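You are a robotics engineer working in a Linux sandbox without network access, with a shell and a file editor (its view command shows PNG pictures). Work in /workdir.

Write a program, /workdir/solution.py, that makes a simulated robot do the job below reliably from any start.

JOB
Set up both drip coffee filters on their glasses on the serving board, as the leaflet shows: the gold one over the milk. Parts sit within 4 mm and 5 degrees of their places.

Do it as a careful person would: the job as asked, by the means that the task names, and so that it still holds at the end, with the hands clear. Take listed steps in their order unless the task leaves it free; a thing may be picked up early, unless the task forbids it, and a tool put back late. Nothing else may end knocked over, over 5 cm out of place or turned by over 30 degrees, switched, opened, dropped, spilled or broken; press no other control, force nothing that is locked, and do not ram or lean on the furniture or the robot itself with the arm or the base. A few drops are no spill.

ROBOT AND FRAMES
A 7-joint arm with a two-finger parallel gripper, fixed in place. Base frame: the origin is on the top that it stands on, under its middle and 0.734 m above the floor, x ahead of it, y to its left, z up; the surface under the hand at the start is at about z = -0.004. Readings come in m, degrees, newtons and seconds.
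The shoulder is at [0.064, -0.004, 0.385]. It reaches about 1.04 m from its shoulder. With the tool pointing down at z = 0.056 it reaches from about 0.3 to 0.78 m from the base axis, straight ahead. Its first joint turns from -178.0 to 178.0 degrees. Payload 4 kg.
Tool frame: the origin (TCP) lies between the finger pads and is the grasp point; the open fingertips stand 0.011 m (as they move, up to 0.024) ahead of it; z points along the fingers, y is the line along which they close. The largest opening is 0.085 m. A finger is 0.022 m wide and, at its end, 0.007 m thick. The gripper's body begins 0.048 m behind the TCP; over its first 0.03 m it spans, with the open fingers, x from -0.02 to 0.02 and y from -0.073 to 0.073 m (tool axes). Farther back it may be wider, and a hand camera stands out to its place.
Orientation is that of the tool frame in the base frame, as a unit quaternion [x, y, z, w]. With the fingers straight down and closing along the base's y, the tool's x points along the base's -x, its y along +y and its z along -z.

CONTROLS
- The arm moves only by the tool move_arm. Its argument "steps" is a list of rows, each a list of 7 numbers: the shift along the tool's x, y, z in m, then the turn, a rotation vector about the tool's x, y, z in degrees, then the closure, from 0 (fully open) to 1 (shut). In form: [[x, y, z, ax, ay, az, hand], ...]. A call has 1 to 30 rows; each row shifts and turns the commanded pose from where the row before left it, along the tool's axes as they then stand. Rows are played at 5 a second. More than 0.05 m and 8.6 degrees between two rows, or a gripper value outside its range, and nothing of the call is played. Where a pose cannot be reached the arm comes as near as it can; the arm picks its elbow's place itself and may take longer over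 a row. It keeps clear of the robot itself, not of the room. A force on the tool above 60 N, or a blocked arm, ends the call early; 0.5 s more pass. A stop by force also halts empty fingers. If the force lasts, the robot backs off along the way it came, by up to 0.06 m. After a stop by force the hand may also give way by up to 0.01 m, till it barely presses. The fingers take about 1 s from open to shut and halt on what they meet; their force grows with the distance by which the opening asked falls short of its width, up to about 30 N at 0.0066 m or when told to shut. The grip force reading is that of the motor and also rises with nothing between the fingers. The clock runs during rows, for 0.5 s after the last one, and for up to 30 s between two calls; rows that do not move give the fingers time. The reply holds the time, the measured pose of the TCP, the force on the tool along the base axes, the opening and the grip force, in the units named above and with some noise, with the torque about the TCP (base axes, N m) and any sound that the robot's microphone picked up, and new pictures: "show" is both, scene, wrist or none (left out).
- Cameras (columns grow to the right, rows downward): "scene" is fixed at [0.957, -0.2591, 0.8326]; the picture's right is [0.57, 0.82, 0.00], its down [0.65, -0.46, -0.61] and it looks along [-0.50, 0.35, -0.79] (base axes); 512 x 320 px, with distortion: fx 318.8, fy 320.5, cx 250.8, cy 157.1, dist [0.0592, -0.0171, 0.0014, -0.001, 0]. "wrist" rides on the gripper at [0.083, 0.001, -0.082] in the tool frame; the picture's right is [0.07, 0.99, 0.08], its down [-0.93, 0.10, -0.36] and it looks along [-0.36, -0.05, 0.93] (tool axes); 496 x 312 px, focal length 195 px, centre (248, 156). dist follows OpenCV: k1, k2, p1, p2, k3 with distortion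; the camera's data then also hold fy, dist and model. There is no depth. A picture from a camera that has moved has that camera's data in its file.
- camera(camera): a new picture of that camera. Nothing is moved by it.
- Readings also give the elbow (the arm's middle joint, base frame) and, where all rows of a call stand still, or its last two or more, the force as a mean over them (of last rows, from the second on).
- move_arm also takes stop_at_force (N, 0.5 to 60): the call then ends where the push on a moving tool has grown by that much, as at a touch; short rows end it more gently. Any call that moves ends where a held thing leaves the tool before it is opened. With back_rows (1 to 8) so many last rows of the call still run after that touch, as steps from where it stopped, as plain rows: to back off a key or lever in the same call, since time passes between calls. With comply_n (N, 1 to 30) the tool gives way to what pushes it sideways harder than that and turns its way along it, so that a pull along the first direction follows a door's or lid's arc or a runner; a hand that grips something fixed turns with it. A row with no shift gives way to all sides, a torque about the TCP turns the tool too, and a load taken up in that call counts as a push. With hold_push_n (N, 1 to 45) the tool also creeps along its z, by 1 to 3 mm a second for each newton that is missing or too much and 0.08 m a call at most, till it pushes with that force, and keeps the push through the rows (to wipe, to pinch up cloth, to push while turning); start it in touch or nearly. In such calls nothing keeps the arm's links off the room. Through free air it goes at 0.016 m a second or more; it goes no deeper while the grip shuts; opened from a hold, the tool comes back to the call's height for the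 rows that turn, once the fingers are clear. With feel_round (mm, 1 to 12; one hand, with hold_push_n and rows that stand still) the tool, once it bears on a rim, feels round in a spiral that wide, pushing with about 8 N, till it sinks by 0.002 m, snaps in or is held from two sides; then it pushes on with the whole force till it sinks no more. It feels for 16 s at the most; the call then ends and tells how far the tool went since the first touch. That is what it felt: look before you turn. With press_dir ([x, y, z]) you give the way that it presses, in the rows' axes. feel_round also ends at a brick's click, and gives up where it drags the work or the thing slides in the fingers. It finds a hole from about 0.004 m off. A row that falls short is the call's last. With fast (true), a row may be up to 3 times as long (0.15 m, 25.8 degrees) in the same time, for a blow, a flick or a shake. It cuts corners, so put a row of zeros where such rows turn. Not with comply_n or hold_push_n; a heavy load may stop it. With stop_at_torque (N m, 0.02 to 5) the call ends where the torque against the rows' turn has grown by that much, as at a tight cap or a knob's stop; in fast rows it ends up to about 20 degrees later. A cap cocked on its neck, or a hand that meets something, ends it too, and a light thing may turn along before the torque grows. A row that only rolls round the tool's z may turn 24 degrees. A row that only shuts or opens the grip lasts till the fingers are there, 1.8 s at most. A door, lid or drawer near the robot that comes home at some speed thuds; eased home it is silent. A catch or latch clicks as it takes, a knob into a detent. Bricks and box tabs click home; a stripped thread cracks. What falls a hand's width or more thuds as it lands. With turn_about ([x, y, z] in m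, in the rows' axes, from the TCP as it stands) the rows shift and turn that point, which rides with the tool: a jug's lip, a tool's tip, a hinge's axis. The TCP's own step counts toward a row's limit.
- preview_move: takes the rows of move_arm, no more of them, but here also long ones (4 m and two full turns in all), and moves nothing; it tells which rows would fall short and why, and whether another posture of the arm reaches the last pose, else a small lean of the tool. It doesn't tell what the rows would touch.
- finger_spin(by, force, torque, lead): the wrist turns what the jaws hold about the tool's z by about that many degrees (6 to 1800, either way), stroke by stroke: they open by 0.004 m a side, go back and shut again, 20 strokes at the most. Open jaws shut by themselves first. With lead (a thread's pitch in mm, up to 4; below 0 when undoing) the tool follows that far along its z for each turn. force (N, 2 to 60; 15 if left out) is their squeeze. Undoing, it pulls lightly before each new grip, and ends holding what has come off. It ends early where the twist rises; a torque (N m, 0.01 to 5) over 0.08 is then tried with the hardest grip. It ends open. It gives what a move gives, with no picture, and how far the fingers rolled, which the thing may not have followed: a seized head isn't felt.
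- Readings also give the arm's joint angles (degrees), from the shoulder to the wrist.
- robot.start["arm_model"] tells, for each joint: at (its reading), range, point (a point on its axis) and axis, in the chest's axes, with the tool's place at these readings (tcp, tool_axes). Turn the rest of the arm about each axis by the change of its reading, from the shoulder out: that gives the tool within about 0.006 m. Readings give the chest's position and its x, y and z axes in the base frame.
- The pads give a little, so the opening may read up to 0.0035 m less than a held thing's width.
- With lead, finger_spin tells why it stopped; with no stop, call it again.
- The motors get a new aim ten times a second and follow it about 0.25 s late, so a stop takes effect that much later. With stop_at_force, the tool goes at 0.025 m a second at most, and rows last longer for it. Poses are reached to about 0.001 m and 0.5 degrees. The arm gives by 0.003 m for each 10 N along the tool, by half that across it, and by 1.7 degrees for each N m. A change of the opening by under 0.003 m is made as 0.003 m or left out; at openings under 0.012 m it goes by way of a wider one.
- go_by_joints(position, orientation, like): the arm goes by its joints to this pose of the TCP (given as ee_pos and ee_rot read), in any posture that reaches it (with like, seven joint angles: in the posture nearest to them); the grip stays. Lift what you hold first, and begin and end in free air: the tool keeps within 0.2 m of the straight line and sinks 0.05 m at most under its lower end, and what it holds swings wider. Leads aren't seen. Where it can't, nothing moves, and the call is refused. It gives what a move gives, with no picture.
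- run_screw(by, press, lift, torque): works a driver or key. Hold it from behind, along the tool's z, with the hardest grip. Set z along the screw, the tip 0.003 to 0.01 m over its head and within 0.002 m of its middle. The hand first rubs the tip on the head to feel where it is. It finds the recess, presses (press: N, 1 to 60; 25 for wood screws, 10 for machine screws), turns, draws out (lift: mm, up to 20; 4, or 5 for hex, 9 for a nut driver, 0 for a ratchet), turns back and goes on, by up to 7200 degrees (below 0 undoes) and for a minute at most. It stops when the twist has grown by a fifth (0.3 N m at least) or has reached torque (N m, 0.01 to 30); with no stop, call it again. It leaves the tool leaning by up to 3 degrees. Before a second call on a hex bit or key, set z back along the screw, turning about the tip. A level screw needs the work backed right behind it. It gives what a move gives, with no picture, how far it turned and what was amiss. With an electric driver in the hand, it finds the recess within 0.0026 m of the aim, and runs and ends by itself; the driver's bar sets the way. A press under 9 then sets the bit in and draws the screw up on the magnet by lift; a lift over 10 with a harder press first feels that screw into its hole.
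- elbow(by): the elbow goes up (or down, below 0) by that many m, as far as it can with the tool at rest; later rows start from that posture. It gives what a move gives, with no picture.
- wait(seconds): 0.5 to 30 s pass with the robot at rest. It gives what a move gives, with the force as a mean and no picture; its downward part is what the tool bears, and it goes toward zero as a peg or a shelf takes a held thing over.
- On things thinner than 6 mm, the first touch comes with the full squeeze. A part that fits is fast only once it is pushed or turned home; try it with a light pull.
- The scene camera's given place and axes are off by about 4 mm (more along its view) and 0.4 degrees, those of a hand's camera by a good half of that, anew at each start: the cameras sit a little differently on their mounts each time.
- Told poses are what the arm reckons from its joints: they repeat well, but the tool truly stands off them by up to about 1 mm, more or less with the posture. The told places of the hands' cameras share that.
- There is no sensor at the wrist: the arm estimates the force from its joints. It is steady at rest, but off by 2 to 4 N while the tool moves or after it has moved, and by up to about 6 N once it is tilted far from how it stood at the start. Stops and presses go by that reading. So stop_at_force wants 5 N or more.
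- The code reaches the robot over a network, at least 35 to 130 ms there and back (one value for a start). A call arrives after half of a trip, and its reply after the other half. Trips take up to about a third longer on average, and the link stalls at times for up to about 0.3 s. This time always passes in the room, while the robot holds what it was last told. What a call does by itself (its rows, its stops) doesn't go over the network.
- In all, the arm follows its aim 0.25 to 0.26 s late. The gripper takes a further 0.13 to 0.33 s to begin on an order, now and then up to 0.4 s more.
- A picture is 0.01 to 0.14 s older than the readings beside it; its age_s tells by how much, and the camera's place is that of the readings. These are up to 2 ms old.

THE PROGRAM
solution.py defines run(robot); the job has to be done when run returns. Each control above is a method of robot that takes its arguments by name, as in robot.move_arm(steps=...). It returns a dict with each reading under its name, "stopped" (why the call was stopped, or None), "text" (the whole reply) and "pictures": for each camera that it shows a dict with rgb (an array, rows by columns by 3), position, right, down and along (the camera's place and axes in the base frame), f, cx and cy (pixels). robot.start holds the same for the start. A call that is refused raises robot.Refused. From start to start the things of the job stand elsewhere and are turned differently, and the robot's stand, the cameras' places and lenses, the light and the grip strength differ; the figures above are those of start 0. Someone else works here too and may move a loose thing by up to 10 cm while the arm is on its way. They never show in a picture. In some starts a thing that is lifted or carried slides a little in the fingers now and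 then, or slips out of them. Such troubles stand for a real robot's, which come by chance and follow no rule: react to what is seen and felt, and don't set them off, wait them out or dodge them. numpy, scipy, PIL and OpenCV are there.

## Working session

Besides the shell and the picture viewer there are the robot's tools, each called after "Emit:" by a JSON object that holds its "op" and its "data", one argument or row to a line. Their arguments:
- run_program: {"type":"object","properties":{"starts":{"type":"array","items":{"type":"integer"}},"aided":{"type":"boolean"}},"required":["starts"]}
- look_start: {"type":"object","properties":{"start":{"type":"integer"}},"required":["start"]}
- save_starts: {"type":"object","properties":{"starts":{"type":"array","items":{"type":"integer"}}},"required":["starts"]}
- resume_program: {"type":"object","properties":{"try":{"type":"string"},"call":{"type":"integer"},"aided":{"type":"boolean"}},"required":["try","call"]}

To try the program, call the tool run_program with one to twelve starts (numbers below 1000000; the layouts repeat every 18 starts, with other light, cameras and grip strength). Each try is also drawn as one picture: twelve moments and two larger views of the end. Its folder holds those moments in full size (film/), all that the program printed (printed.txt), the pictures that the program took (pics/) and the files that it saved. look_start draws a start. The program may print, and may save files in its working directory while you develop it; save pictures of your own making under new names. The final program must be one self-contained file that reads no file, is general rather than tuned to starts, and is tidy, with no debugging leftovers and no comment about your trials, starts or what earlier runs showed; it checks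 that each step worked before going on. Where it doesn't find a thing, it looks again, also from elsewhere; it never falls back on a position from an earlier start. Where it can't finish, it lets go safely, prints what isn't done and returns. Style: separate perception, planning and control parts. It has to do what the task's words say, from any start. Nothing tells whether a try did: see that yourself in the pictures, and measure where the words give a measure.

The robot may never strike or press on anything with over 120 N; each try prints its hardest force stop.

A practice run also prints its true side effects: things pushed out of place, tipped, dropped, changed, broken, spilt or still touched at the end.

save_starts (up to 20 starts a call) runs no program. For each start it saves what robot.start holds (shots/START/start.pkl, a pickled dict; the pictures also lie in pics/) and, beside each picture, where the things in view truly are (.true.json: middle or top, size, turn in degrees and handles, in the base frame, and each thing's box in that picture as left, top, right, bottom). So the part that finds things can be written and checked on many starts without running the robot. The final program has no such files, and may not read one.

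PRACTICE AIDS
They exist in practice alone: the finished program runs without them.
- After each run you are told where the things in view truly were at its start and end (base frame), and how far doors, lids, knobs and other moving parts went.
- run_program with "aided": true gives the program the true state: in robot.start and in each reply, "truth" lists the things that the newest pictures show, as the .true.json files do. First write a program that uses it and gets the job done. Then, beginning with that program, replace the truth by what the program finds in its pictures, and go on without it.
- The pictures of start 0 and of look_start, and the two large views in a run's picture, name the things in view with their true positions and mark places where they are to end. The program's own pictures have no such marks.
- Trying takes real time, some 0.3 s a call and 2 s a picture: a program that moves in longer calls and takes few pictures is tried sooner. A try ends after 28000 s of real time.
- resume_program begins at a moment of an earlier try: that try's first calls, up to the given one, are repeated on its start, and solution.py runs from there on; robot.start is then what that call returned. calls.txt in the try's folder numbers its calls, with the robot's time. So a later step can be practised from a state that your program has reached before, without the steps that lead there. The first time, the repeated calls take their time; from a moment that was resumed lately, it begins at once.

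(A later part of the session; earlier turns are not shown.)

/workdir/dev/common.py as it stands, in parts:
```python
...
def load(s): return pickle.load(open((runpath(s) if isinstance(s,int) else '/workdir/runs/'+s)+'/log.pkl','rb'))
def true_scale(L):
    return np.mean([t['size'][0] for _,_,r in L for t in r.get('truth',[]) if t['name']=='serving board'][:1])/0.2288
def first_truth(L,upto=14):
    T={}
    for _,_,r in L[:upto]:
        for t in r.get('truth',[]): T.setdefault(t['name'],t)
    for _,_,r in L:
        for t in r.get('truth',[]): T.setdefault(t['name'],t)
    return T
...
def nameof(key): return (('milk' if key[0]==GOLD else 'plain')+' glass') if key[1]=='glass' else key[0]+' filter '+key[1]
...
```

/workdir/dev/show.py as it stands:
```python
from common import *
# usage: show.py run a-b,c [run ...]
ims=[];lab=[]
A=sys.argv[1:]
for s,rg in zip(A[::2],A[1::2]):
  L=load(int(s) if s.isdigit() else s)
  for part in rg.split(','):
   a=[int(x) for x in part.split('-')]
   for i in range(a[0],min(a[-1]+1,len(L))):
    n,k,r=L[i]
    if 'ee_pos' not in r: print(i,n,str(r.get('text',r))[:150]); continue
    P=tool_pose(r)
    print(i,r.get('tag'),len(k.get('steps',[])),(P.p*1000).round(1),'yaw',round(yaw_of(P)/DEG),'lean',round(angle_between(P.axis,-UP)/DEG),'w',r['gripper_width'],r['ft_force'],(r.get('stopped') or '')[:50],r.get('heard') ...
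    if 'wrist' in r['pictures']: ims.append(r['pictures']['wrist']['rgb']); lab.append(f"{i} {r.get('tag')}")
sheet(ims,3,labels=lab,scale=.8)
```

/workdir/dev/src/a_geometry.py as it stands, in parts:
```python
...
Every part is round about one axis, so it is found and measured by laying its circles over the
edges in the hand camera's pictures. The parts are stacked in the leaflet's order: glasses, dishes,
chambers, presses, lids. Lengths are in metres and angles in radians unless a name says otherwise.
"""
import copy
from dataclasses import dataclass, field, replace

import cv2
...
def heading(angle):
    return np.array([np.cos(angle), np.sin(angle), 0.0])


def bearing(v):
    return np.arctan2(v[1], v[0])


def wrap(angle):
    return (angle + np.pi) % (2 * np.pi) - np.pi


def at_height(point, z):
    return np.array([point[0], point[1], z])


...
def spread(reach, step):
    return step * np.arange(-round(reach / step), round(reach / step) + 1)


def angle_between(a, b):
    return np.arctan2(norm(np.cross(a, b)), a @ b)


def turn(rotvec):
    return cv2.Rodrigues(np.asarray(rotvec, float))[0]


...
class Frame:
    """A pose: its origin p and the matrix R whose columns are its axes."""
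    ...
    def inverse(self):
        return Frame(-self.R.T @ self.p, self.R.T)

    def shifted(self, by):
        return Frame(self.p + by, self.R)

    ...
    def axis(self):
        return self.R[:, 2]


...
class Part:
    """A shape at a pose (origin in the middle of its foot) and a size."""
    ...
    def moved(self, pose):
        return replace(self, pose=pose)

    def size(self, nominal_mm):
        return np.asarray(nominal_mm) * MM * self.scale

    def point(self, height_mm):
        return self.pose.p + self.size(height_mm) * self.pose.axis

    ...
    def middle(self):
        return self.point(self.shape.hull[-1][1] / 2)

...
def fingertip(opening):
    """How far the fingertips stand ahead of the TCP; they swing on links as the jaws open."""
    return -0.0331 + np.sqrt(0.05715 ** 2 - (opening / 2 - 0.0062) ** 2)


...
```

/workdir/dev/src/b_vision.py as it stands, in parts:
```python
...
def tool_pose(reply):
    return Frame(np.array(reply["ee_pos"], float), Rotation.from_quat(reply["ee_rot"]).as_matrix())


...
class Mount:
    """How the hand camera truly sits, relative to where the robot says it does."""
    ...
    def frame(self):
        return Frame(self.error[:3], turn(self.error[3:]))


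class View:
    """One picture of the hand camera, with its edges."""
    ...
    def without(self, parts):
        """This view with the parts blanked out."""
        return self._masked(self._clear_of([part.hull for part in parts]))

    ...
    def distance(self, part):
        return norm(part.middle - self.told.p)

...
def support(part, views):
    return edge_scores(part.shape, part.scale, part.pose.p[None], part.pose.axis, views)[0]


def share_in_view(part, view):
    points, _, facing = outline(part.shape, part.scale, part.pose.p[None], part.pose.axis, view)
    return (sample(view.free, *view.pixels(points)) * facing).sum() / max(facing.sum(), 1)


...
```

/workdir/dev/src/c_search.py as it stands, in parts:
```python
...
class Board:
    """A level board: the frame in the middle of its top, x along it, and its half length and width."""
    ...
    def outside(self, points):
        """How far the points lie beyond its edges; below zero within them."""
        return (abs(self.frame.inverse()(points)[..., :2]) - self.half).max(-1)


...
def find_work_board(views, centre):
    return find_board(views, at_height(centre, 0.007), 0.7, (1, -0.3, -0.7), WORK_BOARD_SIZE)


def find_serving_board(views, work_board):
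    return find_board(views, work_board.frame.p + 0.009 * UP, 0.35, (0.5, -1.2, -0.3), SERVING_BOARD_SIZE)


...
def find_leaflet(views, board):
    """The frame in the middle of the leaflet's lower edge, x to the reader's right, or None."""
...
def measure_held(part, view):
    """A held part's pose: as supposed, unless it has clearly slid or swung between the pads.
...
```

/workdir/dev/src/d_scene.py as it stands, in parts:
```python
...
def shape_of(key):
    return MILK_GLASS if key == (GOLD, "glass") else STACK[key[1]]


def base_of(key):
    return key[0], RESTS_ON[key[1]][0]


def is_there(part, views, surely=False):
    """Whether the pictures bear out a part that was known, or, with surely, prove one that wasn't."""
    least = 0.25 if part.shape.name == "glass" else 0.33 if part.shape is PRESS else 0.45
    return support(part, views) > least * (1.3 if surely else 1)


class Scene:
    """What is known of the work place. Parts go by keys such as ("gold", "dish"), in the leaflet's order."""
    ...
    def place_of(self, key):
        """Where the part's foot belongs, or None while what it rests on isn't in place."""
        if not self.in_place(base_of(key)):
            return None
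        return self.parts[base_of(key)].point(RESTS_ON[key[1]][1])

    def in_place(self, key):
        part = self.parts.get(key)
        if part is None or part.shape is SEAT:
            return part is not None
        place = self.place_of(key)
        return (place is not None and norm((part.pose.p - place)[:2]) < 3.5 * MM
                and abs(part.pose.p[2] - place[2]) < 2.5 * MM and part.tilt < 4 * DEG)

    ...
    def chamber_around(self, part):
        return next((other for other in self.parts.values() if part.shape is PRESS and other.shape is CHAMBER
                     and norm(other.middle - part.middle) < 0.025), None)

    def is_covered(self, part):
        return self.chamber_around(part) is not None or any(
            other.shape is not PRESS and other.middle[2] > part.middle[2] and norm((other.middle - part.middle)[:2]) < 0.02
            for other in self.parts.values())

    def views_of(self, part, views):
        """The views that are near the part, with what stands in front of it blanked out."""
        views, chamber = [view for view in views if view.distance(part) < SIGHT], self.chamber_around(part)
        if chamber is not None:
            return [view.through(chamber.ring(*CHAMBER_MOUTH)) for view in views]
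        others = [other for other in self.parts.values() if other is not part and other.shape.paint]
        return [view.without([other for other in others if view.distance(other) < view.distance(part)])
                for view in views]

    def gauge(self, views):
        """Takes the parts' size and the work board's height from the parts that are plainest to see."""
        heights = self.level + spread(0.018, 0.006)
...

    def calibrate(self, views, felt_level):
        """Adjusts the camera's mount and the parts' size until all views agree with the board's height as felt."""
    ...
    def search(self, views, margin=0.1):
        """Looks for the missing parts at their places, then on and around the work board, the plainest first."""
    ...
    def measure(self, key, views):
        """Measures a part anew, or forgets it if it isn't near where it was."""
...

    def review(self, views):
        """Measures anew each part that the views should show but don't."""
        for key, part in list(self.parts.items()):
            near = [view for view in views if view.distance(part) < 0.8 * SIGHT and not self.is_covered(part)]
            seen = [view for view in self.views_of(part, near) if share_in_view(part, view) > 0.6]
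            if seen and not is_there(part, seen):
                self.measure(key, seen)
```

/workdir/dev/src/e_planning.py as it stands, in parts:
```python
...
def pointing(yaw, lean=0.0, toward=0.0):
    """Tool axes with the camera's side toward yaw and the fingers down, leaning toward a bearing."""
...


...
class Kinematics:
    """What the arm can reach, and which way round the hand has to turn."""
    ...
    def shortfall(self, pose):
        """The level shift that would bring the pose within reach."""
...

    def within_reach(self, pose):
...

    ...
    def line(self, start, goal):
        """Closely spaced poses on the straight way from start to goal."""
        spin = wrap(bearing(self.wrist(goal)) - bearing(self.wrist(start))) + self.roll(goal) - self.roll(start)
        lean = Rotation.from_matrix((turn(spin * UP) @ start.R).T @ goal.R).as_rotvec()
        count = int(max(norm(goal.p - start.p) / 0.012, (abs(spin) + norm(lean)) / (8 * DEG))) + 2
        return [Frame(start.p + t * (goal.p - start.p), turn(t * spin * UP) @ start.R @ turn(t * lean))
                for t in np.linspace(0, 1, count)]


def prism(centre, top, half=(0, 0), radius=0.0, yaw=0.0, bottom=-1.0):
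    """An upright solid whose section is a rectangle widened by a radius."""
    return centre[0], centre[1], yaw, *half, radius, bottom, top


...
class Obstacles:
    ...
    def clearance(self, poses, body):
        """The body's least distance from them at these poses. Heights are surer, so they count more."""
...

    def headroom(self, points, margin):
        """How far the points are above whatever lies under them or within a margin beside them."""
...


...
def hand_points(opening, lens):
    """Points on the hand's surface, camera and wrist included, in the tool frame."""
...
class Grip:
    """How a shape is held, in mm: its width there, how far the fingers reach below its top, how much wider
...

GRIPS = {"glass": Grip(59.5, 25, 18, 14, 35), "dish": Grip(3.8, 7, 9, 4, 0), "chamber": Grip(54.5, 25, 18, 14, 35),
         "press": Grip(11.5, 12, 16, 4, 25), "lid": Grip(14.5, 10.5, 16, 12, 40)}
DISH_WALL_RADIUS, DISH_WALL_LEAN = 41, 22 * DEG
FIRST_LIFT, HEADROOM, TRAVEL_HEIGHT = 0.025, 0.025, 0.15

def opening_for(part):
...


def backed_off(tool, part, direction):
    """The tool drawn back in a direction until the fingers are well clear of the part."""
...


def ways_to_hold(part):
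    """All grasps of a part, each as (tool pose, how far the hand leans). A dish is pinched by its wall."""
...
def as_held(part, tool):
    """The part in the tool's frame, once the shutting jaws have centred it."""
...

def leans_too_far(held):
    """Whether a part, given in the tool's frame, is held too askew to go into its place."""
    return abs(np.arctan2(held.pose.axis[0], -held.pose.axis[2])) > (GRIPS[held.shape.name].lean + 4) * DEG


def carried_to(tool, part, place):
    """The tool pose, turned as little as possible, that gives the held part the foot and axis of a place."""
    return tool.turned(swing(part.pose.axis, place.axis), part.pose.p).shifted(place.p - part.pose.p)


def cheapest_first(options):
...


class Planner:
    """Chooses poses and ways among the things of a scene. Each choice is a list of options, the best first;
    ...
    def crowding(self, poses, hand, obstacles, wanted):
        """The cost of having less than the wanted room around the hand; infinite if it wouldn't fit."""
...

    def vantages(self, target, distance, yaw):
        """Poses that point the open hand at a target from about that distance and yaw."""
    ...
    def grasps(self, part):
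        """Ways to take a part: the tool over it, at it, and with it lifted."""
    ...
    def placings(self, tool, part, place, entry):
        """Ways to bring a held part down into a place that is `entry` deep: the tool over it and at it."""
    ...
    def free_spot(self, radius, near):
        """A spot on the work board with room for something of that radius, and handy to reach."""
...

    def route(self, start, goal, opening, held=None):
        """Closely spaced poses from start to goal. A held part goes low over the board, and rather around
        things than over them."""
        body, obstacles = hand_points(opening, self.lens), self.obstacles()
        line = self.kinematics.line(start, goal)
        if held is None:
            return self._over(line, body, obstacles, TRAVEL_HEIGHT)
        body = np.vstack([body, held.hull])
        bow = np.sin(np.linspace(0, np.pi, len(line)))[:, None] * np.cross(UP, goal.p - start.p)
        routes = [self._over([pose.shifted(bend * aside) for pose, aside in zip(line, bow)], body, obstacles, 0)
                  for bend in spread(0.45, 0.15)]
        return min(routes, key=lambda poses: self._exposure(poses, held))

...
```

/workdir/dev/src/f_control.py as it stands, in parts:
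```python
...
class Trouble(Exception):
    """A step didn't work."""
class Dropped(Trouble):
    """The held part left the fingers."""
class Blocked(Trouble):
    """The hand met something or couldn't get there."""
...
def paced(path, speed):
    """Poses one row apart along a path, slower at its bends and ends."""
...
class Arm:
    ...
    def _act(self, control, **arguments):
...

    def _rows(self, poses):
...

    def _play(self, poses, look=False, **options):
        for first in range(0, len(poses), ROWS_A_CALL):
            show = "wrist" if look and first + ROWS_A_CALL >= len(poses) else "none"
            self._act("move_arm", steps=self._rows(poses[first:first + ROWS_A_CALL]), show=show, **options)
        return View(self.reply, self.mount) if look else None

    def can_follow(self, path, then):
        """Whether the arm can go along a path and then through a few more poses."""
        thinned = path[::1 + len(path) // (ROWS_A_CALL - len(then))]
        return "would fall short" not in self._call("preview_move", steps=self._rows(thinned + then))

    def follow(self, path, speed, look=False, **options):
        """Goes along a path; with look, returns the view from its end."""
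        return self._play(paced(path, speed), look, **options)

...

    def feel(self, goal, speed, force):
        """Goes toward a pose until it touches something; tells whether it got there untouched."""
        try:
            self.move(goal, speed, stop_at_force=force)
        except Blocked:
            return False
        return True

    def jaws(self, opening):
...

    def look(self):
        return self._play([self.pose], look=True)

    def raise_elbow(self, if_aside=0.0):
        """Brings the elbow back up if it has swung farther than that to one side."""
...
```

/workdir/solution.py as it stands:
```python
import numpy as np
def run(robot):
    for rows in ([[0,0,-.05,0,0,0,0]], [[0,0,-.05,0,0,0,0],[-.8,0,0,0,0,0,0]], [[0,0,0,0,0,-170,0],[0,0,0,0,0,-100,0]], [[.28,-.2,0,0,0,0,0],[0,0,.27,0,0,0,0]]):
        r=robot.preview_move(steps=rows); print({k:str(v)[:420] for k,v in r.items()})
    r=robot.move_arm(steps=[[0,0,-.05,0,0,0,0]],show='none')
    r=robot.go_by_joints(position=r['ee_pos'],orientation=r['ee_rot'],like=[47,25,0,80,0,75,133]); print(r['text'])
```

```bash
cd /workdir/dev; cat > ed.py <<'E'
def sub(name,old,new,count=1):
    import glob
    p,=glob.glob(f'/workdir/dev/src/{name}_*.py'); s=open(p).read()
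    assert s.count(old)>=1 and (count==0 or s.count(old)==count),(name,s.count(old),old[:60])
    open(p,'w').write(s.replace(old,new))
def cut(name,a,b,new):
    "replace from the start of a up to the start of b (None: the end)"
    import glob
    p,=glob.glob(f'/workdir/dev/src/{name}_*.py'); s=open(p).read()
    i=s.index(a); j=s.index(b,i+1) if b else len(s)
    open(p,'w').write(s[:i]+new+s[j:])
E
python - <<'E'
from ed import *
cut('e','        return [Frame(start.p + t * (goal.p - start.p), turn(t * spin','\n\ndef prism','''        shares, (first, last) = np.linspace(0, 1, count), map(self.shortfall, (start, goal))
        poses = [Frame(start.p + t * (goal.p - start.p), turn(t * spin * UP) @ start.R @ turn(t * lean)) for t in shares]
        return [self.within_reach(pose).shifted((t - 1) * first - t * last) for pose, t in zip(poses, shares)]
''')
cut('e','    def route(self',None,'''    def routes(self, start, goal, opening, held=None):
        """Paths from start to goal. The empty hand goes high; a held part goes low over the board, and
        rather around things than over them."""
        body, obstacles, line = hand_points(opening, self.lens), self.obstacles(), self.kinematics.line(start, goal)
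        lowest, foot = max(TRAVEL_HEIGHT, start.p[2], goal.p[2]), np.zeros(3)
        if held is not None:
            body, lowest, foot = np.vstack([body, held.hull]), 0, held.pose.p
        bow, options = np.sin(np.linspace(0, np.pi, len(line)))[:, None] * np.cross(UP, goal.p - start.p), []
        for bend in spread(0.45, 0.15) if held else [0]:
            path = self._over([pose.shifted(bend * aside) for pose, aside in zip(line, bow)], body, obstacles, lowest)
            feet = np.array([pose(foot) for pose in path])
            risk = 0.02 + feet[:, 2] - self.scene.level + 2 * self.scene.work_board.outside(feet).clip(0)
            if ROBOT_STAND.clearance(path, body) > 0.002:
                options.append((norm(np.diff(feet, axis=0), axis=1) @ risk[1:], path))
        return cheapest_first(options)

    def _over(self, poses, body, obstacles, lowest):
        """The poses at heights that clear the obstacles, rising once and sinking once."""
        margins = 0.015 + 0.01 * np.sin(np.linspace(0, np.pi, len(poses)))
        inside = [self.kinematics.within_reach(pose) for pose in poses]
        heights = np.array([max(lowest, pose.p[2] + HEADROOM - obstacles.headroom(pose(body), margin))
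                            for pose, margin in zip(inside, margins)])
        heights[[0, -1]] = np.maximum(heights[[0, -1]], [poses[0].p[2], poses[-1].p[2]])
        apart = abs(np.arange(len(poses))[:, None] - np.arange(len(poses)))
        heights = (heights - 0.03 * (apart - 1).clip(0)).max(1)
        heights = np.minimum(np.maximum.accumulate(heights), np.maximum.accumulate(heights[::-1])[::-1])
        raised = [self.kinematics.within_reach(Frame(at_height(pose.p, z), pose.R)) for pose, z in zip(inside, heights)]
        return [poses[0], *raised, poses[-1]]
''')
cut('f','    def _play(self','    def can_follow','''    def _play(self, poses, show="none", **options):
        for first in range(0, len(poses), ROWS_A_CALL):
            self._act("move_arm", steps=self._rows(poses[first:first + ROWS_A_CALL]), show=show, **options)

''')
cut('f','    def follow(self','    def feel','''    def follow(self, path, speed, **options):
        self._play(paced(path, speed), **options)

    def move(self, goal, speed=0.1, **options):
        self.follow(self.kinematics.line(self.pose, goal), speed, **options)

    def rise(self, height, speed=0.1):
        self.move(self.kinematics.within_reach(self.pose.shifted(height * UP)), speed)

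''')
sub('f','''        return self._play([self.pose], look=True)''','''        self._play([self.pose], show="wrist")
        return View(self.reply, self.mount)''')
cut('d','    def is_covered','    def views_of','''    def stack_at(self, point, reach=0.02):
        """The parts whose middles lie over or under a point."""
        return [part for part in self.parts.values() if norm((part.middle - point)[:2]) < reach]

    def cover_of(self, part):
        """The key of the topmost part that lies on this one, or None."""
        above = [key for key, other in self.parts.items() if other.shape is not SEAT and other is not part
                 and other.middle[2] > part.top[2] - 2 * MM and other.pose.p[2] > part.middle[2] - 5 * MM
                 and norm((other.middle - part.middle)[:2]) < 0.7 * (part.radius + other.radius)]
        return max(above, key=lambda key: self.parts[key].top[2], default=None)

''')
cut('d','    def review',None,'''    def review(self, views):
        """Measures anew each part that the views should show but don't, from the top of the stacks down."""
        for key in reversed(KEYS):
            part = self.parts.get(key)
            if part is not None and not self.cover_of(part) and not self.chamber_around(part):
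                near = [view for view in views if view.distance(part) < 0.8 * SIGHT]
                seen = [view for view in self.views_of(part, near) if share_in_view(part, view) > 0.6]
                if seen and not is_there(part, seen):
                    self.measure(key, seen)
''')
E
cat > src/g_job.py <<'E'


# ======================================================================================
# The job
# ======================================================================================

OVERVIEW_HEIGHT, SURVEY_DISTANCE = 0.38, 0.21
TRAVEL_SPEED, CARRY_SPEED = 0.22, 0.14
TRIES = 6


class Job:
    """Finds the work place, then puts the parts in their places one by one and checks each."""

    def __init__(self, robot):
        self.arm, self.room_camera = Arm(robot), robot.start["pictures"]["scene"]
        self.scene = self.planner = None
        self.held_key = self.held = None
        self.surveys, self.sought = 0, set()

    # ---------------------------------------------------------------- moving and looking

    def travel(self, options, opening):
        """Goes to the first of the planner's options that the arm can follow through, and returns it."""
        arm = self.arm
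        arm.jaws(min(opening, arm.opening))
        for goal, *then in options[:8] + options[8:100:4]:
            for path in self.planner.routes(arm.pose, goal, arm.width, self.held)[:1]:
                if arm.can_follow(path, [goal, *then]):
                    arm.follow(path, CARRY_SPEED if self.held else TRAVEL_SPEED)
                    arm.jaws(opening)
                    return goal, *then
        raise Blocked("there is no way for the hand")

    def look_at(self, target, distance, yaw):
        self.travel(self.planner.vantages(target, distance, yaw), FULL_OPENING)
        self.arm.raise_elbow(if_aside=0.12)
        return self.arm.look()

    def look_around(self, target, distance, rolls):
        """Views of a target with the hand rolled by these angles (degrees), the nearest first."""
        kinematics = self.arm.kinematics
        outward, side = bearing(target - kinematics.shoulder), np.copysign(DEG, kinematics.roll(self.arm.pose))
        return [self.look_at(target, distance, outward + side * roll) for roll in rolls]

    def find_work_place(self):
        """Looks for the boards and the leaflet from high up, first where the room's camera points."""
        arm, shoulder, views = self.arm, self.arm.kinematics.shoulder, []
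        eye, along = np.array(self.room_camera["position"]), np.array(self.room_camera["along"])
        ahead = bearing(eye - along * eye[2] / along[2] - shoulder)

        def look_along(yaw):
            for reach, lean in ((0.36, 0), (0.66, 15 * DEG)):
                spot = at_height(shoulder + reach * heading(yaw), OVERVIEW_HEIGHT)
                arm.move(Frame(spot, pointing(yaw, lean, yaw)), TRAVEL_SPEED)
                views.append(arm.look())
            return find_work_board(views, shoulder + 0.45 * heading(yaw))

        arm.rise(OVERVIEW_HEIGHT - arm.pose.p[2], TRAVEL_SPEED)
        for yaw in ahead + np.radians([0, 35, -35, -70, 70]):
            board = look_along(yaw)
            if board is not None and abs(wrap(bearing(board.frame.p - shoulder) - yaw)) > 15 * DEG:
                board = look_along(bearing(board.frame.p - shoulder))
            if board is not None:
                serving_board, leaflet = find_serving_board(views, board), find_leaflet(views, board)
                if serving_board is not None and leaflet is not None:
                    self.scene = Scene(board, serving_board, leaflet)
                    self.planner = Planner(self.scene, arm.kinematics, arm.lens)
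                    return
        raise Trouble("the boards and the leaflet were not found")

    def survey(self):
        """Views of the whole work board from two sides; each survey takes them from other places."""
        board = self.scene.work_board.frame
        outward = board.R[:, 0] * np.sign(board.R[:, 0] @ (board.p - self.arm.kinematics.shoulder))
        front = -self.scene.leaflet.R[:, 1]
        shift, spin = ((0, 0), (0.03, 20 * DEG), (0.09, -25 * DEG))[self.surveys % 3]
        stops = [(x, outward) for x in (0.24, 0.1, -0.04, -0.18)] + [(x, front) for x in (-0.2, 0, 0.2)]
        self.surveys += 1
        return [self.look_at(board.p + x * outward + shift * front, SURVEY_DISTANCE, bearing(side) + spin)
                for x, side in stops]

    def feel_level(self):
        """The work board's height, from light touches until two agree."""
        arm, heights = self.arm, []
        spot = self.planner.free_spot(0.05, self.scene.serving_board.frame.p)
        self.travel(self.planner.touches(spot), TOUCH_OPENING)
        for _ in range(5):
            if arm.feel(arm.pose.shifted(-0.03 * UP), 0.005, 6):
                break
            heights.append(arm.pose.p[2] - fingertip(TOUCH_OPENING))
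            arm.rise(0.005)
            if len(heights) > 1 and abs(heights[-1] - heights[-2]) < MM:
                return np.mean(heights[-2:])
        raise Trouble("the work board could not be felt")

    def take_stock(self):
        self.find_work_place()
        scene = self.scene
        views = self.survey() + self.look_around(scene.serving_board.frame.p, 0.115, (110, 0, -110))
        scene.gauge(views)
        scene.search(views)
        scene.calibrate(views, self.feel_level())

    def look_again(self):
        """Surveys the board anew, and takes a close look at what was missing."""
        scene, views = self.scene, self.survey()
        scene.review(views)
        missing = scene.missing()
        scene.search(views)
        for key in missing:
            if key in scene.parts:
                self.inspect(key)
        self.sought = set(scene.missing())

    def inspect(self, key):
        """Measures a part closely from two sides."""
        views = self.look_around(self.scene.parts[key].top, 0.055, (50, -50))
        self.scene.measure(key, views)
        self.scene.review(views)

    # ---------------------------------------------------------------- handling

    @property
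    def carried(self):
        """The held part in the base frame."""
        return self.held.moved(self.arm.pose @ self.held.pose)

    def close_in(self, key):
        """Brings the open hand over a part, makes sure that it is still there, and returns the grasp."""
        scene = self.scene
        for _ in range(4):
            part, known = scene.parts[key], set(scene.parts)
            _, grasp, _ = self.travel(self.planner.grasps(part), opening_for(part))
            view = self.arm.look()
            scene.measure(key, [view])
            scene.review([view])
            if known != set(scene.parts):
                raise Trouble("something is no longer where it was")
            seen = scene.parts[key]
            if norm(seen.top - part.top) < 3 * MM and angle_between(seen.pose.axis, part.pose.axis) < 4 * DEG:
                return carried_to(grasp, part, seen.pose)
        raise Trouble("its pose is unclear")

    def take(self, key):
        arm, grasp = self.arm, self.close_in(key)
        part, over = self.scene.parts[key], arm.pose
        arm.move(grasp.shifted((0.004 - norm(over.p - grasp.p)) * grasp.axis))
        if not arm.feel(grasp, 0.025, 8) and norm(arm.pose.p - grasp.p) > 3 * MM:
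            arm.move(over)
            raise Blocked("the fingers met something on the way down")
        arm.jaws(0)
        if abs(arm.width - part.size(GRIPS[key[1]].width)) > 3 * MM:
            arm.jaws(opening_for(part))
            arm.move(over)
            raise Trouble("the jaws didn't shut on it")
        self.held_key, self.held = key, as_held(self.scene.parts.pop(key), arm.pose)
        arm.rise(FIRST_LIFT, 0.06)
        self.check_hold()

    def check_hold(self):
        """Measures how the held part sits in the fingers, and returns the view."""
        view = self.arm.look()
        part = measure_held(self.carried, view)
        if self.arm.width < 0.4 * part.size(GRIPS[part.shape.name].width):
            raise Dropped("it is no longer in the fingers")
        self.held = part.moved(view.tool.inverse() @ part.pose)
        return view

    def put(self, place, entry):
        """Sets the held part down by touch in a place that is `entry` deep, and lets go."""
        arm, scene = self.arm, self.scene

        def over_place(height):
            return carried_to(arm.pose, self.carried, place.shifted(height * UP))

        for slack in np.array([2.5, 3.5, 6]) * MM:
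            self.travel(self.planner.placings(arm.pose, self.carried, place, entry), 0)
            stack = scene.stack_at(place.p, 4 * MM)
            scene.review([self.check_hold().without([self.carried])])
            if len(scene.stack_at(place.p, 4 * MM)) != len(stack):
                raise Trouble("what it goes on is no longer where it was")
            arm.feel(over_place(entry + 6 * MM), 0.025, 8)
            self.check_hold()
            arm.move(over_place(entry + 4 * MM), 0.05)
            if arm.feel(over_place(-0.5 * MM), 0.012, 6) or self.carried.pose.p[2] < place.p[2] + slack:
                return self.let_go()
        raise Trouble("it doesn't go down into its place")

    def let_go(self):
        arm, key, part = self.arm, self.held_key, self.carried
        self.scene.parts[key], self.held = part, None
        arm.jaws(arm.width + GRIPS[key[1]].going * MM)
        arm.move(backed_off(arm.pose, part, -arm.pose.axis if part.shape is DISH else UP), 0.05)
        self.inspect(key)

    def put_in_place(self):
        """A press that is held askew is let go a little higher, to keep the fingers off the chamber's wall."""
        scene, key = self.scene, self.held_key
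        foot, seat = scene.place_of(key), scene.parts[key[0], "seat"].pose.p
        height = foot[2] + (0.015 * lean_in_hand(self.held) if self.held.shape is PRESS else 0)
        self.put(Frame(at_height((foot + seat) / 2, height)), scene.parts[base_of(key)].top[2] - height)

    def set_aside(self):
        self.put(self.planner.resting_place(self.arm.pose, self.carried), 0)

    # ---------------------------------------------------------------- the whole

    def advance(self, key):
        """Does the next thing that brings this part into its place."""
        scene = self.scene
        if not self.sought.issuperset(scene.missing()):
            return self.look_again()
        if key not in scene.parts or scene.place_of(key) is None:
            raise Trouble("it or its place was not found")
        first = scene.cover_of(scene.parts[key]) or scene.cover_of(scene.parts[base_of(key)]) or key
        self.take(first)
        if first == key and lean_in_hand(self.held) < GRIPS[key[1]].lean * DEG:
            self.put_in_place()
        else:
            self.set_aside()
        if not scene.undone():
            scene.review(self.look_around(scene.serving_board.frame.p, 0.3, [0]))

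    def free_hand(self):
        """Gets the hand empty and up out of the work."""
        self.arm.rise(0.01 if self.held else 0.05, 0.05)
        self.arm.raise_elbow()
        if self.held:
            self.set_aside()

    def attempt(self, step, *arguments):
        """Runs a step and tells whether it went without trouble."""
        try:
            step(*arguments)
        except Trouble as trouble:
            print(f"{step.__name__}{arguments or ''}: {trouble}")
            if isinstance(trouble, Dropped):
                self.held = None
            return False
        return True

    def run(self):
        """Does as much as it can, and returns the keys of the parts that aren't in place."""
        if not any(self.attempt(self.take_stock) for _ in range(2)):
            self.attempt(self.free_hand)
            return [key for key in KEYS if key[1] in RESTS_ON]
        scene, tries = self.scene, Counter()
        while scene.undone() and tries[scene.undone()[0]] < TRIES:
            key = scene.undone()[0]
            tries[key] += 1
            if self.held or not self.attempt(self.advance, key):
                if self.attempt(self.free_hand) or not self.held:
                    self.attempt(self.look_again)
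        if self.held:
            self.attempt(self.arm.feel, self.arm.pose.shifted(-0.3 * UP), 0.02, 6)
        if self.held:
            self.attempt(self.let_go)
        self.attempt(self.arm.rise, max(0.01, 0.32 - self.arm.pose.p[2]))
        return scene.undone()


def run(robot):
    undone = Job(robot).run()
    if undone:
        print("Not done. Not in place:", ", ".join(" ".join(key) for key in undone))
    else:
        print("Both filters are set up on their glasses.")
E
python - <<'E'
from ed import *
cut('e','def leans_too_far','def carried_to','''def lean_in_hand(held):
    """How far a part, given in the tool's frame, is swung about the line along which the jaws close."""
    return abs(np.arctan2(held.pose.axis[0], -held.pose.axis[2]))


''')
sub('e','''GRIPS = {"glass": Grip(59.5, 25, 18, 14, 35), "dish": Grip(3.8, 7, 9, 4, 0), "chamber": Grip(54.5, 25, 18, 14, 35),
         "press": Grip(11.5, 12, 16, 4, 25), "lid": Grip(14.5, 10.5, 16, 12, 40)}''','''GRIPS = {"glass": Grip(59.5, 25, 18, 14, 38), "dish": Grip(3.8, 7, 9, 4, 38), "chamber": Grip(54.5, 25, 18, 14, 38),
         "press": Grip(11.5, 12, 16, 4, 28), "lid": Grip(14.5, 10.5, 16, 12, 43)}''')
sub('e','FIRST_LIFT, HEADROOM, TRAVEL_HEIGHT = 0.025, 0.025, 0.15','FIRST_LIFT, HEADROOM, TRAVEL_HEIGHT, TOUCH_OPENING = 0.025, 0.025, 0.15, 0.012')
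sub('e','''    def routes(self''','''    def touches(self, spot):
        """Ways to touch a spot with the fingertips: the tool a little over it and a little past it."""
        hand, obstacles, options = hand_points(TOUCH_OPENING, self.lens), self.obstacles(), []
        for roll in spread(90, 15) * DEG:
            axes = pointing(bearing(spot - self.kinematics.shoulder) + roll)
            poses = [Frame(spot + (fingertip(TOUCH_OPENING) + height) * UP, axes) for height in (0.016, -0.005)]
            options.append((0.3 * abs(roll) + self.crowding(poses[:1], hand, obstacles, 0.035), poses))
        return cheapest_first(options)

    def resting_place(self, tool, part):
        """A free place for a held part, as near upright as the hand can bring it."""
        spot = self.free_spot(part.radius + 0.02, part.pose.p)
        places = [Frame(spot + part.radius * np.sin(tilt) * UP, turn([tilt, 0, 0])) for tilt in np.radians([0, 12, 24])]
        return next((place for place in places if self.placings(tool, part, place, 0)), places[0])

    def routes(self''')
sub('a','import copy\n','import copy\nfrom collections import Counter\n')
E
cat > rec.py <<'E'


# ---- dev recorder ----
import pickle as _pickle, time as _time, traceback as _tb, sys as _sys, builtins as _b
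def _tag():
    f=_sys._getframe(2); n=[]; key=None
    while f:
        if isinstance(f.f_locals.get('self'),Job) and f.f_code.co_name not in('run','attempt','<genexpr>','look_around','look_at'):
            n.append(f.f_code.co_name); key=key or f.f_locals.get('key')
        f=f.f_back
    return '/'.join(n[::-1])+(' '+' '.join(key) if key else '')
def _snap():
    j=_job[0]
    if j is None or j.scene is None: return None
    d=lambda p:(p.pose.p,p.pose.R,p.scale); S=j.scene
    return dict(parts={k:d(p) for k,p in S.parts.items()},held=j.held and (j.held_key,d(j.held)),mount=j.arm.mount.error.copy(),scale=S.scale,level=S.level,
                boards=[(b.frame.p,b.frame.R,b.half) for b in(S.work_board,S.serving_board)],leaflet=(S.leaflet.p,S.leaflet.R))
class _Rec:
    def __init__(s,robot):
        s._r=robot; s.start=robot.start; s.Refused=robot.Refused; s.log=[('start',{},robot.start)]
    def __getattr__(s,name):
        def call(**kw):
            try: r=getattr(s._r,name)(**kw)
            except s.Refused as e:
                s.log.append((name,kw,{'refused':str(e),'tag':_tag()})); raise
            r['tag']=_tag(); r['snap']=_snap(); s.log.append((name,kw,r)); return r
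        return call
_run=run; _out=[]; _job=[None]; _init=Job.__init__
def _init2(self,robot): _init(self,robot); _job[0]=self
Job.__init__=_init2
_measure=Scene.measure
def _measure2(self,key,views):
    old=self.parts[key]; _measure(self,key,views); new=self.parts.get(key); who=_sys._getframe(1).f_code.co_name
    if new is None: print('  LOST',*key,who,round(support(old,self.views_of(old,views)),2))
    elif who=='review' or who=='search' or (who=='inspect' and not self.in_place(key)) or norm(new.top-old.top)>.003: print('  meas',*key,who,(new.middle-old.middle)*1000,'tilt',round(old.tilt/DEG,1),round(new.tilt/DEG,1),round(support(new,self.views_of(new,views)),2))
Scene.measure=_measure2
def print(*a):
    _out.append(f'[{len(_rec.log)-1}] '+' '.join(str(x) for x in a))
def run(robot):
    global _rec
    _rec=_Rec(robot); np.set_printoptions(suppress=True,linewidth=200,precision=1); t=_time.process_time()
    try: _run(_rec)
    except Exception: print('CRASH',_tb.format_exc())
    finally:
        print('cpu',round(_time.process_time()-t))
        _pickle.dump(_rec.log,open('log.pkl','wb')); open('out.txt','w').write('\n'.join(_out)+'\n'); _b.print('\n'.join(_out)[-1500:])
E
cat > build.sh <<'E'
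cd /workdir/dev; if [ "$1" = final ]; then cat src/[a-y]_*.py > ../solution.py; else cat src/[a-y]_*.py rec.py $1 > ../solution.py; fi; python -c "import ast;ast.parse(open('../solution.py').read())"; wc -l ../solution.py
E
cat > tplan.py <<'E'
# planner on the logged surveys: detection, then all picks and placings without a robot
from common import *
np.set_printoptions(precision=1)
for s in map(int,sys.argv[1:]):
    L=load(s); m=Mount(); T=first_truth(L); sc=true_scale(L); t=time.time()
    O,V,C=([View(r,m) for _,_,r in L if r.get('tag')==g and 'wrist' in r['pictures']] for g in('over','survey','seats'))
    B=find_work_board(O+V,np.array(T['serving board']['centre'])); S=Scene(B,find_serving_board(O,B),find_leaflet(O,B))
    S.gauge(V+C); S.search(V+C); m1=S.missing()
    S.calibrate(V+C,[r['ee_pos'][2] for _,_,r in L if r.get('tag')=='touch' and r['stopped']][0]-fingertip(.012)-.0093*sc)
    print(s,'missing',m1,S.missing(),'maxerr',round(max(norm(p.middle-T[nameof(k)]['centre'])*1000 for k,p in S.parts.items() if k[1]!='seat'),1),round(time.time()-t)); t=time.time()
    pickle.dump(dict(parts={k:(p.pose.p,p.pose.R,p.scale) for k,p in S.parts.items()},held=None,mount=m.error,scale=S.scale,level=S.level,boards=[(b.frame.p,b.frame.R,b.half) for b in(S.work_board,S.serving_board)],leaflet=(S.leaflet.p,S.leaflet.R)),open(f'/tmp/snap{s}.pkl','wb'))
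E
cat >> common.py <<'E'
def scene_of(d):
    S=Scene(*[Board(Frame(p,R),h) for p,R,h in d['boards']],Frame(*d['leaflet'])); S.scale,S.level=d['scale'],d['level']
    S.parts={k:Part(shape_of(k),Frame(p,R),s) for k,(p,R,s) in d['parts'].items()}; m=Mount(); m.error=d['mount'].copy(); return S,m
E
(python tplan.py 0 2 4 6 8 10 12 14 16 > /tmp/a.txt 2>&1 & python tplan.py 1 3 5 7 9 11 13 15 17 > /tmp/b.txt 2>&1; wait); cat /tmp/a.txt /tmp/b.txt
```

```text
0 missing [] [] maxerr 1.1 32
2 missing [] [] maxerr 0.7 26
4 missing [] [] maxerr 0.6 23
6 missing [] [] maxerr 1.0 24
8 missing [] [] maxerr 2.2 24
10 missing [] [] maxerr 1.4 23
12 missing [] [] maxerr 1.3 24
14 missing [] [] maxerr 1.7 26
16 missing [] [] maxerr 0.9 25
1 missing [] [] maxerr 1.6 29
3 missing [] [] maxerr 1.2 28
5 missing [] [] maxerr 2.0 25
7 missing [] [] maxerr 1.4 25
9 missing [] [] maxerr 0.9 25
11 missing [] [] maxerr 1.8 24
13 missing [] [] maxerr 1.7 24
15 missing [] [] maxerr 1.2 23
17 missing [] [] maxerr 1.5 25
```

```bash
cd /workdir/dev; cat > mock.py <<'E'
# the job's logic on a kinematic stand-in, without pictures
from common import *
np.set_printoptions(precision=1)
class FakeView:
    def __init__(s,reply,mount): s.tool=tool_pose(reply)
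    def without(s,p): return s
View=FakeView
def measure_held(p,v): return p
Scene.measure=lambda s,k,v:s.parts.__setitem__(k,s.parts[k] if sys._getframe(1).f_code.co_name!='inspect' else s.parts[k].moved(Frame(at_height(s.parts[k].pose.p,s.place_of(k)[2] if norm(s.place_of(k)-s.parts[k].pose.p)<.02 else s.level))))
Scene.review=lambda s,v:None
Scene.search=lambda s,v:None
class Mock:
    class Refused(Exception): pass
    def __init__(s,start): s.start=start; s.P=tool_pose(start); s.t=0; s.n=0; s.pics=0; s.gap={}; s.out=[]
    def preview_move(s,steps):
        assert len(steps)<=30; s.n+=1; return {}
    def move_arm(s,steps,show,**k):
        assert len(steps)<=30; path=[]; j=s.job
        for r in steps:
            assert norm(r[:3])<.05 and norm(r[3:6])<8.6,r
            s.P=s.P@Frame(np.array(r[:3]),turn(np.radians(r[3:6]))); path.append(s.P)
        s.t+=len(steps)/5+.6; s.n+=1; s.pics+=show!='none'; w=(1-steps[-1][6])*.085
        f=sys._getframe(1); names=[]; key=j.held_key
        while f:
            names.append(f.f_code.co_name)
            if f.f_code.co_name=='take': key=f.f_locals['key']
            f=f.f_back
        if w==0: w=GRIPS[key[1]].width*MM*j.scene.scale
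        if 'travel' in names and 'follow' in names:
            body=hand_points(w,j.arm.lens)
            if j.held: body=np.vstack([body,j.held.hull])
            s.gap[s.n,key]=j.planner.obstacles().clearance(path,body)
        if 'take' in names and 'jaws' in names and 'travel' not in names:
            p=j.scene.parts[key]; le=lean_in_hand(as_held(p,s.P))/DEG; g=j.planner.obstacles([p]).clearance([s.P],hand_points(opening_for(p),j.arm.lens))
            if le>1 or g<.008: s.out.append(f'{key[0][0]}{key[1]} lean{le:.0f} gap{g*1000:.0f}')
        return dict(ee_pos=s.P.p,ee_rot=Rotation.from_matrix(s.P.R).as_quat(),gripper_width=w,stopped=None,text='',elbow=j.arm.kinematics.shoulder)
for s in map(int,sys.argv[1:]):
    R=Mock(load(s)[0][2]); j=R.job=Job(R); t=time.time()
    def take_stock():
        j.scene,_=scene_of(pickle.load(open(f'/tmp/snap{s}.pkl','rb'))); j.planner=Planner(j.scene,j.arm.kinematics,j.arm.lens)
        j.survey(); j.look_around(j.scene.serving_board.frame.p,.115,(110,0,-110)); j.travel(j.planner.touches(j.planner.free_spot(0.05,j.scene.serving_board.frame.p)),TOUCH_OPENING)
    j.take_stock=take_stock
    print(s,j.run(),'t',round(R.t),'calls',R.n,'pics',R.pics,'mingap',[(k,round(v*1000)) for k,v in R.gap.items() if v<.008],R.out,'cpu',round(time.time()-t))
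E
(python mock.py 0 2 4 6 8 10 12 14 16 > /tmp/a.txt 2>&1 & python mock.py 1 3 5 7 9 11 13 15 17 > /tmp/b.txt 2>&1; wait); cat /tmp/a.txt /tmp/b.txt | cut -c1-250
```

```text
Traceback (most recent call last):
  File "/workdir/dev/mock.py", line 43, in <module>
    print(s,j.run(),'t',round(R.t),'calls',R.n,'pics',R.pics,'mingap',[(k,round(v*1000)) for k,v in R.gap.items() if v<.008],R.out,'cpu',round(time.time()-t))
            ~~~~~^^
  File "/workdir/dev/src/g_job.py", line 245, in run
    if not any(self.attempt(self.take_stock) for _ in range(2)):
           ~~~^^^^^^^^^^^^^^^^^^^^^^^^^^^^^^^^^^^^^^^^^^^^^^^^^
  File "/workdir/dev/src/g_job.py", line 245, in <genexpr>
    if not any(self.attempt(self.take_stock) for _ in range(2)):
               ~~~~~~~~~~~~^^^^^^^^^^^^^^^^^
  File "/workdir/dev/src/g_job.py", line 235, in attempt
    step(*arguments)
    ~~~~^^^^^^^^^^^^
  File "/workdir/dev/mock.py", line 41, in take_stock
    j.survey(); j.look_around(j.scene.serving_board.frame.p,.115,(110,0,-110)); j.travel(j.planner.touches(j.planner.free_spot(0.05,j.scene.serving_board.frame.p)),TOUCH_OPENING)
    ~~~~~~~~^^
  File "/workdir/dev/src/g_job.py", line 80, in survey
    return [self.look_at(board.p + x * outward + shift * front, SURVEY_DISTANCE, bearing(side) + spin)
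            ~~~~~~~~~~~~^^^^^^^^^^^^^^^^^^^^^^^^^^^^^^^^^^^^^^^^^^^^^^^^^^^^^^^^^^^^^^^^^^^^^^^^^^^^^^
  File "/workdir/dev/src/g_job.py", line 38, in look_at
    return self.arm.look()
           ~~~~~~~~~~~~~^^
  File "/workdir/dev/src/f_control.py", line 104, in look
    return View(self.reply, self.mount)
  File "/workdir/dev/src/b_vision.py", line 29, in __init__
    picture = reply["pictures"]["wrist"]
              ~~~~~^^^^^^^^^^^^
KeyError: 'pictures'
Traceback (most recent call last):
  File "/workdir/dev/mock.py", line 43, in <module>
    print(s,j.run(),'t',round(R.t),'calls',R.n,'pics',R.pics,'mingap',[(k,round(v*1000)) for k,v in R.gap.items() if v<.008],R.out,'cpu',round(time.time()-t))
            ~~~~~^^
  File "/workdir/dev/src/g_job.py", line 245, in run
    if not any(self.attempt(self.take_stock) for _ in range(2)):
           ~~~^^^^^^^^^^^^^^^^^^^^^^^^^^^^^^^^^^^^^^^^^^^^^^^^^
  File "/workdir/dev/src/g_job.py", line 245, in <genexpr>
    if not any(self.attempt(self.take_stock) for _ in range(2)):
               ~~~~~~~~~~~~^^^^^^^^^^^^^^^^^
  File "/workdir/dev/src/g_job.py", line 235, in attempt
    step(*arguments)
    ~~~~^^^^^^^^^^^^
  File "/workdir/dev/mock.py", line 41, in take_stock
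    j.survey(); j.look_around(j.scene.serving_board.frame.p,.115,(110,0,-110)); j.travel(j.planner.touches(j.planner.free_spot(0.05,j.scene.serving_board.frame.p)),TOUCH_OPENING)
    ~~~~~~~~^^
  File "/workdir/dev/src/g_job.py", line 80, in survey
    return [self.look_at(board.p + x * outward + shift * front, SURVEY_DISTANCE, bearing(side) + spin)
            ~~~~~~~~~~~~^^^^^^^^^^^^^^^^^^^^^^^^^^^^^^^^^^^^^^^^^^^^^^^^^^^^^^^^^^^^^^^^^^^^^^^^^^^^^^
  File "/workdir/dev/src/g_job.py", line 38, in look_at
    return self.arm.look()
           ~~~~~~~~~~~~~^^
  File "/workdir/dev/src/f_control.py", line 104, in look
    return View(self.reply, self.mount)
  File "/workdir/dev/src/b_vision.py", line 29, in __init__
    picture = reply["pictures"]["wrist"]
              ~~~~~^^^^^^^^^^^^
KeyError: 'pictures'
```

```bash
cd /workdir/dev; sed -i 's/^View=FakeView/import common; common.View=FakeView/; s/^def measure_held(p,v): return p/common.measure_held=lambda p,v:p/' mock.py
(python mock.py 0 2 4 6 8 10 12 14 16 > /tmp/a.txt 2>&1 & python mock.py 1 3 5 7 9 11 13 15 17 > /tmp/b.txt 2>&1; wait); cat /tmp/a.txt /tmp/b.txt | cut -c1-250 | tail -40
```

```text
0 [] t 436 calls 288 pics 71 mingap [] ['gpress lean5 gap43'] cpu 5
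2 [] t 431 calls 288 pics 71 mingap [] ['gpress lean5 gap23'] cpu 5
4 [] t 437 calls 288 pics 71 mingap [] ['spress lean5 gap12'] cpu 5
6 [] t 439 calls 288 pics 71 mingap [] ['glid lean25 gap42'] cpu 5
advance(('gold', 'press'),): there is no way for the hand
advance(('gold', 'press'),): there is no way for the hand
advance(('gold', 'press'),): there is no way for the hand
advance(('gold', 'press'),): there is no way for the hand
advance(('gold', 'press'),): there is no way for the hand
advance(('gold', 'press'),): there is no way for the hand
8 [('gold', 'press'), ('silver', 'press'), ('gold', 'lid'), ('silver', 'lid')] t 449 calls 328 pics 88 mingap [] [] cpu 6
10 [] t 437 calls 288 pics 71 mingap [] [] cpu 5
12 [] t 435 calls 288 pics 71 mingap [] [] cpu 5
14 [] t 435 calls 288 pics 71 mingap [] [] cpu 5
16 [] t 431 calls 288 pics 71 mingap [] [] cpu 5
1 [] t 474 calls 314 pics 77 mingap [] ['gpress lean30 gap21', 'glid lean5 gap42'] cpu 6
3 [] t 431 calls 288 pics 71 mingap [] ['gpress lean0 gap8', 'spress lean10 gap15'] cpu 6
5 [] t 438 calls 288 pics 71 mingap [] ['glid lean5 gap35'] cpu 5
7 [] t 429 calls 287 pics 71 mingap [] [] cpu 5
9 [] t 432 calls 288 pics 71 mingap [] ['gpress lean5 gap16'] cpu 6
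11 [] t 433 calls 288 pics 71 mingap [] [] cpu 5
13 [] t 438 calls 288 pics 71 mingap [] [] cpu 5
15 [] t 438 calls 288 pics 71 mingap [] ['gpress lean5 gap13', 'slid lean10 gap30'] cpu 5
17 [] t 433 calls 288 pics 71 mingap [] [] cpu 5
```

```bash
cd /workdir/dev; cat > t.py <<'E'
from common import *
np.set_printoptions(precision=3)
for s in (8,1):
    L=load(s); S,m=scene_of(pickle.load(open(f'/tmp/snap{s}.pkl','rb'))); K=Kinematics(L[0][2]); lens=tool_pose(L[0][2]).inverse()(L[0][2]['pictures']['wrist']['position']); P=Planner(S,K,lens)
    p=S.parts[GOLD,'press']; print(p.pose.p,p.pose.axis,p.top); print({k[0][0]+k[1]:q.pose.p for k,q in S.parts.items() if norm(q.pose.p-p.pose.p)<.25})
    for k in KEYS[2:8]: S.parts[k]=S.parts[k].moved(Frame(S.place_of(k)))
    hand=hand_points(opening_for(p),lens); ob=P.obstacles([p]); o=[]
    for g,lean in ways_to_hold(p):
        poses=[backed_off(g,p,-g.axis),g,g.shifted(FIRST_LIFT*UP)]
        a,b=ob.clearance(poses,hand),[ROBOT_STAND.clearance([q],hand) for q in poses]
        sh=max(norm(K.shortfall(q)) for q in poses)
        if a>0 and b[1]>-.002: o.append((-min(a,b[1])+sh,f'lean {lean/DEG:.0f} tilt {angle_between(g.axis,-UP)/DEG:.0f} dir {bearing(-g.axis)/DEG:.0f} roll {K.roll(g)/DEG:.0f} short {sh*1000:.0f} ob {a*1000:.0f} stand {np.round(np.array(b)*1000)}'))
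    for _,x in sorted(o)[:14]: print(x)
E
python t.py; python show.py 8 8,9,94-100 | cut -c1-200
```

```text
[0.143 0.164 0.004] [-0.395 -0.012  0.919] [0.132 0.164 0.031]
{'sdish': array([0.346, 0.233, 0.008]), 'slid': array([0.235, 0.231, 0.008]), 'gglass': array([0.205, 0.386, 0.008]), 'gpress': array([0.143, 0.164, 0.004]), 'sglass': array([0.214, 0.305, 0.008])}
lean 50 tilt 27 dir -1 roll -36 short 0 ob 31 stand [15.  7.  0.]
lean 50 tilt 27 dir -1 roll 144 short 0 ob 31 stand [15.  7.  0.]
lean 50 tilt 27 dir 16 roll -35 short 0 ob 29 stand [11.  2.  0.]
lean 50 tilt 27 dir 16 roll 145 short 0 ob 29 stand [11.  2.  0.]
lean 20 tilt 24 dir 130 roll -27 short 0 ob 3 stand [0. 0. 0.]
lean 20 tilt 27 dir 134 roll -21 short 0 ob 1 stand [0. 0. 0.]
lean 25 tilt 19 dir 109 roll -36 short 0 ob 19 stand [0. 0. 0.]
lean 25 tilt 19 dir 109 roll 144 short 0 ob 19 stand [0. 0. 0.]
lean 25 tilt 23 dir 115 roll -31 short 0 ob 15 stand [0. 0. 0.]
lean 25 tilt 23 dir 115 roll 149 short 0 ob 15 stand [0. 0. 0.]
lean 25 tilt 27 dir 120 roll -25 short 0 ob 5 stand [0. 0. 0.]
lean 25 tilt 27 dir 120 roll 155 short 0 ob 5 stand [0. 0. 0.]
lean 30 tilt 18 dir 88 roll -38 short 0 ob 21 stand [0. 0. 0.]
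lean 30 tilt 18 dir 88 roll 142 short 0 ob 21 stand [0. 0. 0.]
[0.278 0.085 0.005] [ 0. -0.  1.] [0.278 0.085 0.032]
{'gseat': array([0.371, 0.094, 0.013]), 'sseat': array([0.476, 0.083, 0.013]), 'gchamber': array([0.29 , 0.19 , 0.005]), 'schamber': array([0.366, 0.218, 0.005]), 'gdish': array([0.189, 0.074, 0.005]), 'glid': array([0.225, 0.205, 0.005]), 'gpress': array([0.278, 0.085, 0.005]), 'sglass': array([0.482, 0.226, 0.005])}
lean 40 tilt 40 dir 130 roll -121 short 0 ob 26 stand [36. 38. 49.]
lean 45 tilt 45 dir 130 roll -125 short 0 ob 25 stand [31. 34. 44.]
lean 50 tilt 50 dir 130 roll -129 short 0 ob 25 stand [16. 31. 31.]
lean 35 tilt 35 dir 120 roll -123 short 0 ob 23 stand [50. 60. 60.]
lean 35 tilt 35 dir 120 roll 57 short 0 ob 23 stand [45. 30. 51.]
lean 40 tilt 40 dir 120 roll -127 short 0 ob 23 stand [46. 57. 57.]
lean 40 tilt 40 dir 120 roll 53 short 0 ob 23 stand [45. 25. 49.]
lean 45 tilt 45 dir 120 roll -130 short 0 ob 22 stand [43. 54. 54.]
lean 50 tilt 50 dir 120 roll -133 short 0 ob 22 stand [40. 52. 52.]
lean 30 tilt 30 dir 120 roll -119 short 0 ob 21 stand [66. 63. 63.]
lean 30 tilt 30 dir 120 roll 61 short 0 ob 21 stand [51. 53. 59.]
lean 40 tilt 40 dir 110 roll -133 short 0 ob 20 stand [56. 64. 64.]
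lean 40 tilt 40 dir 110 roll 47 short 0 ob 20 stand [53. 51. 51.]
lean 45 tilt 45 dir 110 roll -135 short 0 ob 20 stand [54. 62. 62.]
8 survey 19 [282.3 242.8 199.5] yaw 1 lean 0 w 0.0851 [0.3, -1.6, -0.2]  
9 survey 9 [277.9 443.3 200. ] yaw 1 lean 0 w 0.0851 [0.0, -0.7, -0.1]  
94 hover gold filter press 19 [147.3 231.2  95.6] yaw 88 lean 23 w 0.0277 [-0.7, 0.2, -0.2]  
95 lost gold filter press 2 [147.3 231.2  95.5] yaw 88 lean 23 w 0.0851 [-1.4, 0.8, -0.2]  
96 lost gold filter press 5 [146.5 231.4 156. ] yaw 88 lean 23 w 0.0851 [-0.5, -0.2, -2.0]  
97 hover gold filter press 6 [138.  215.3 130.4] yaw 90 lean 25 w 0.0277 [-0.8, -0.3, -0.5]  
98 lost gold filter press 2 [138.  215.4 130.4] yaw 90 lean 25 w 0.0851 [-0.8, -0.3, -0.5]  
99 lost gold filter press 5 [137.7 216.1 190.9] yaw 90 lean 25 w 0.0851 [-0.3, -0.8, -1.7]  
100 hover gold filter press 7 [127.4 197.2 133.7] yaw 93 lean 26 w 0.0277 [-1.6, -0.3, 1.1]  
```

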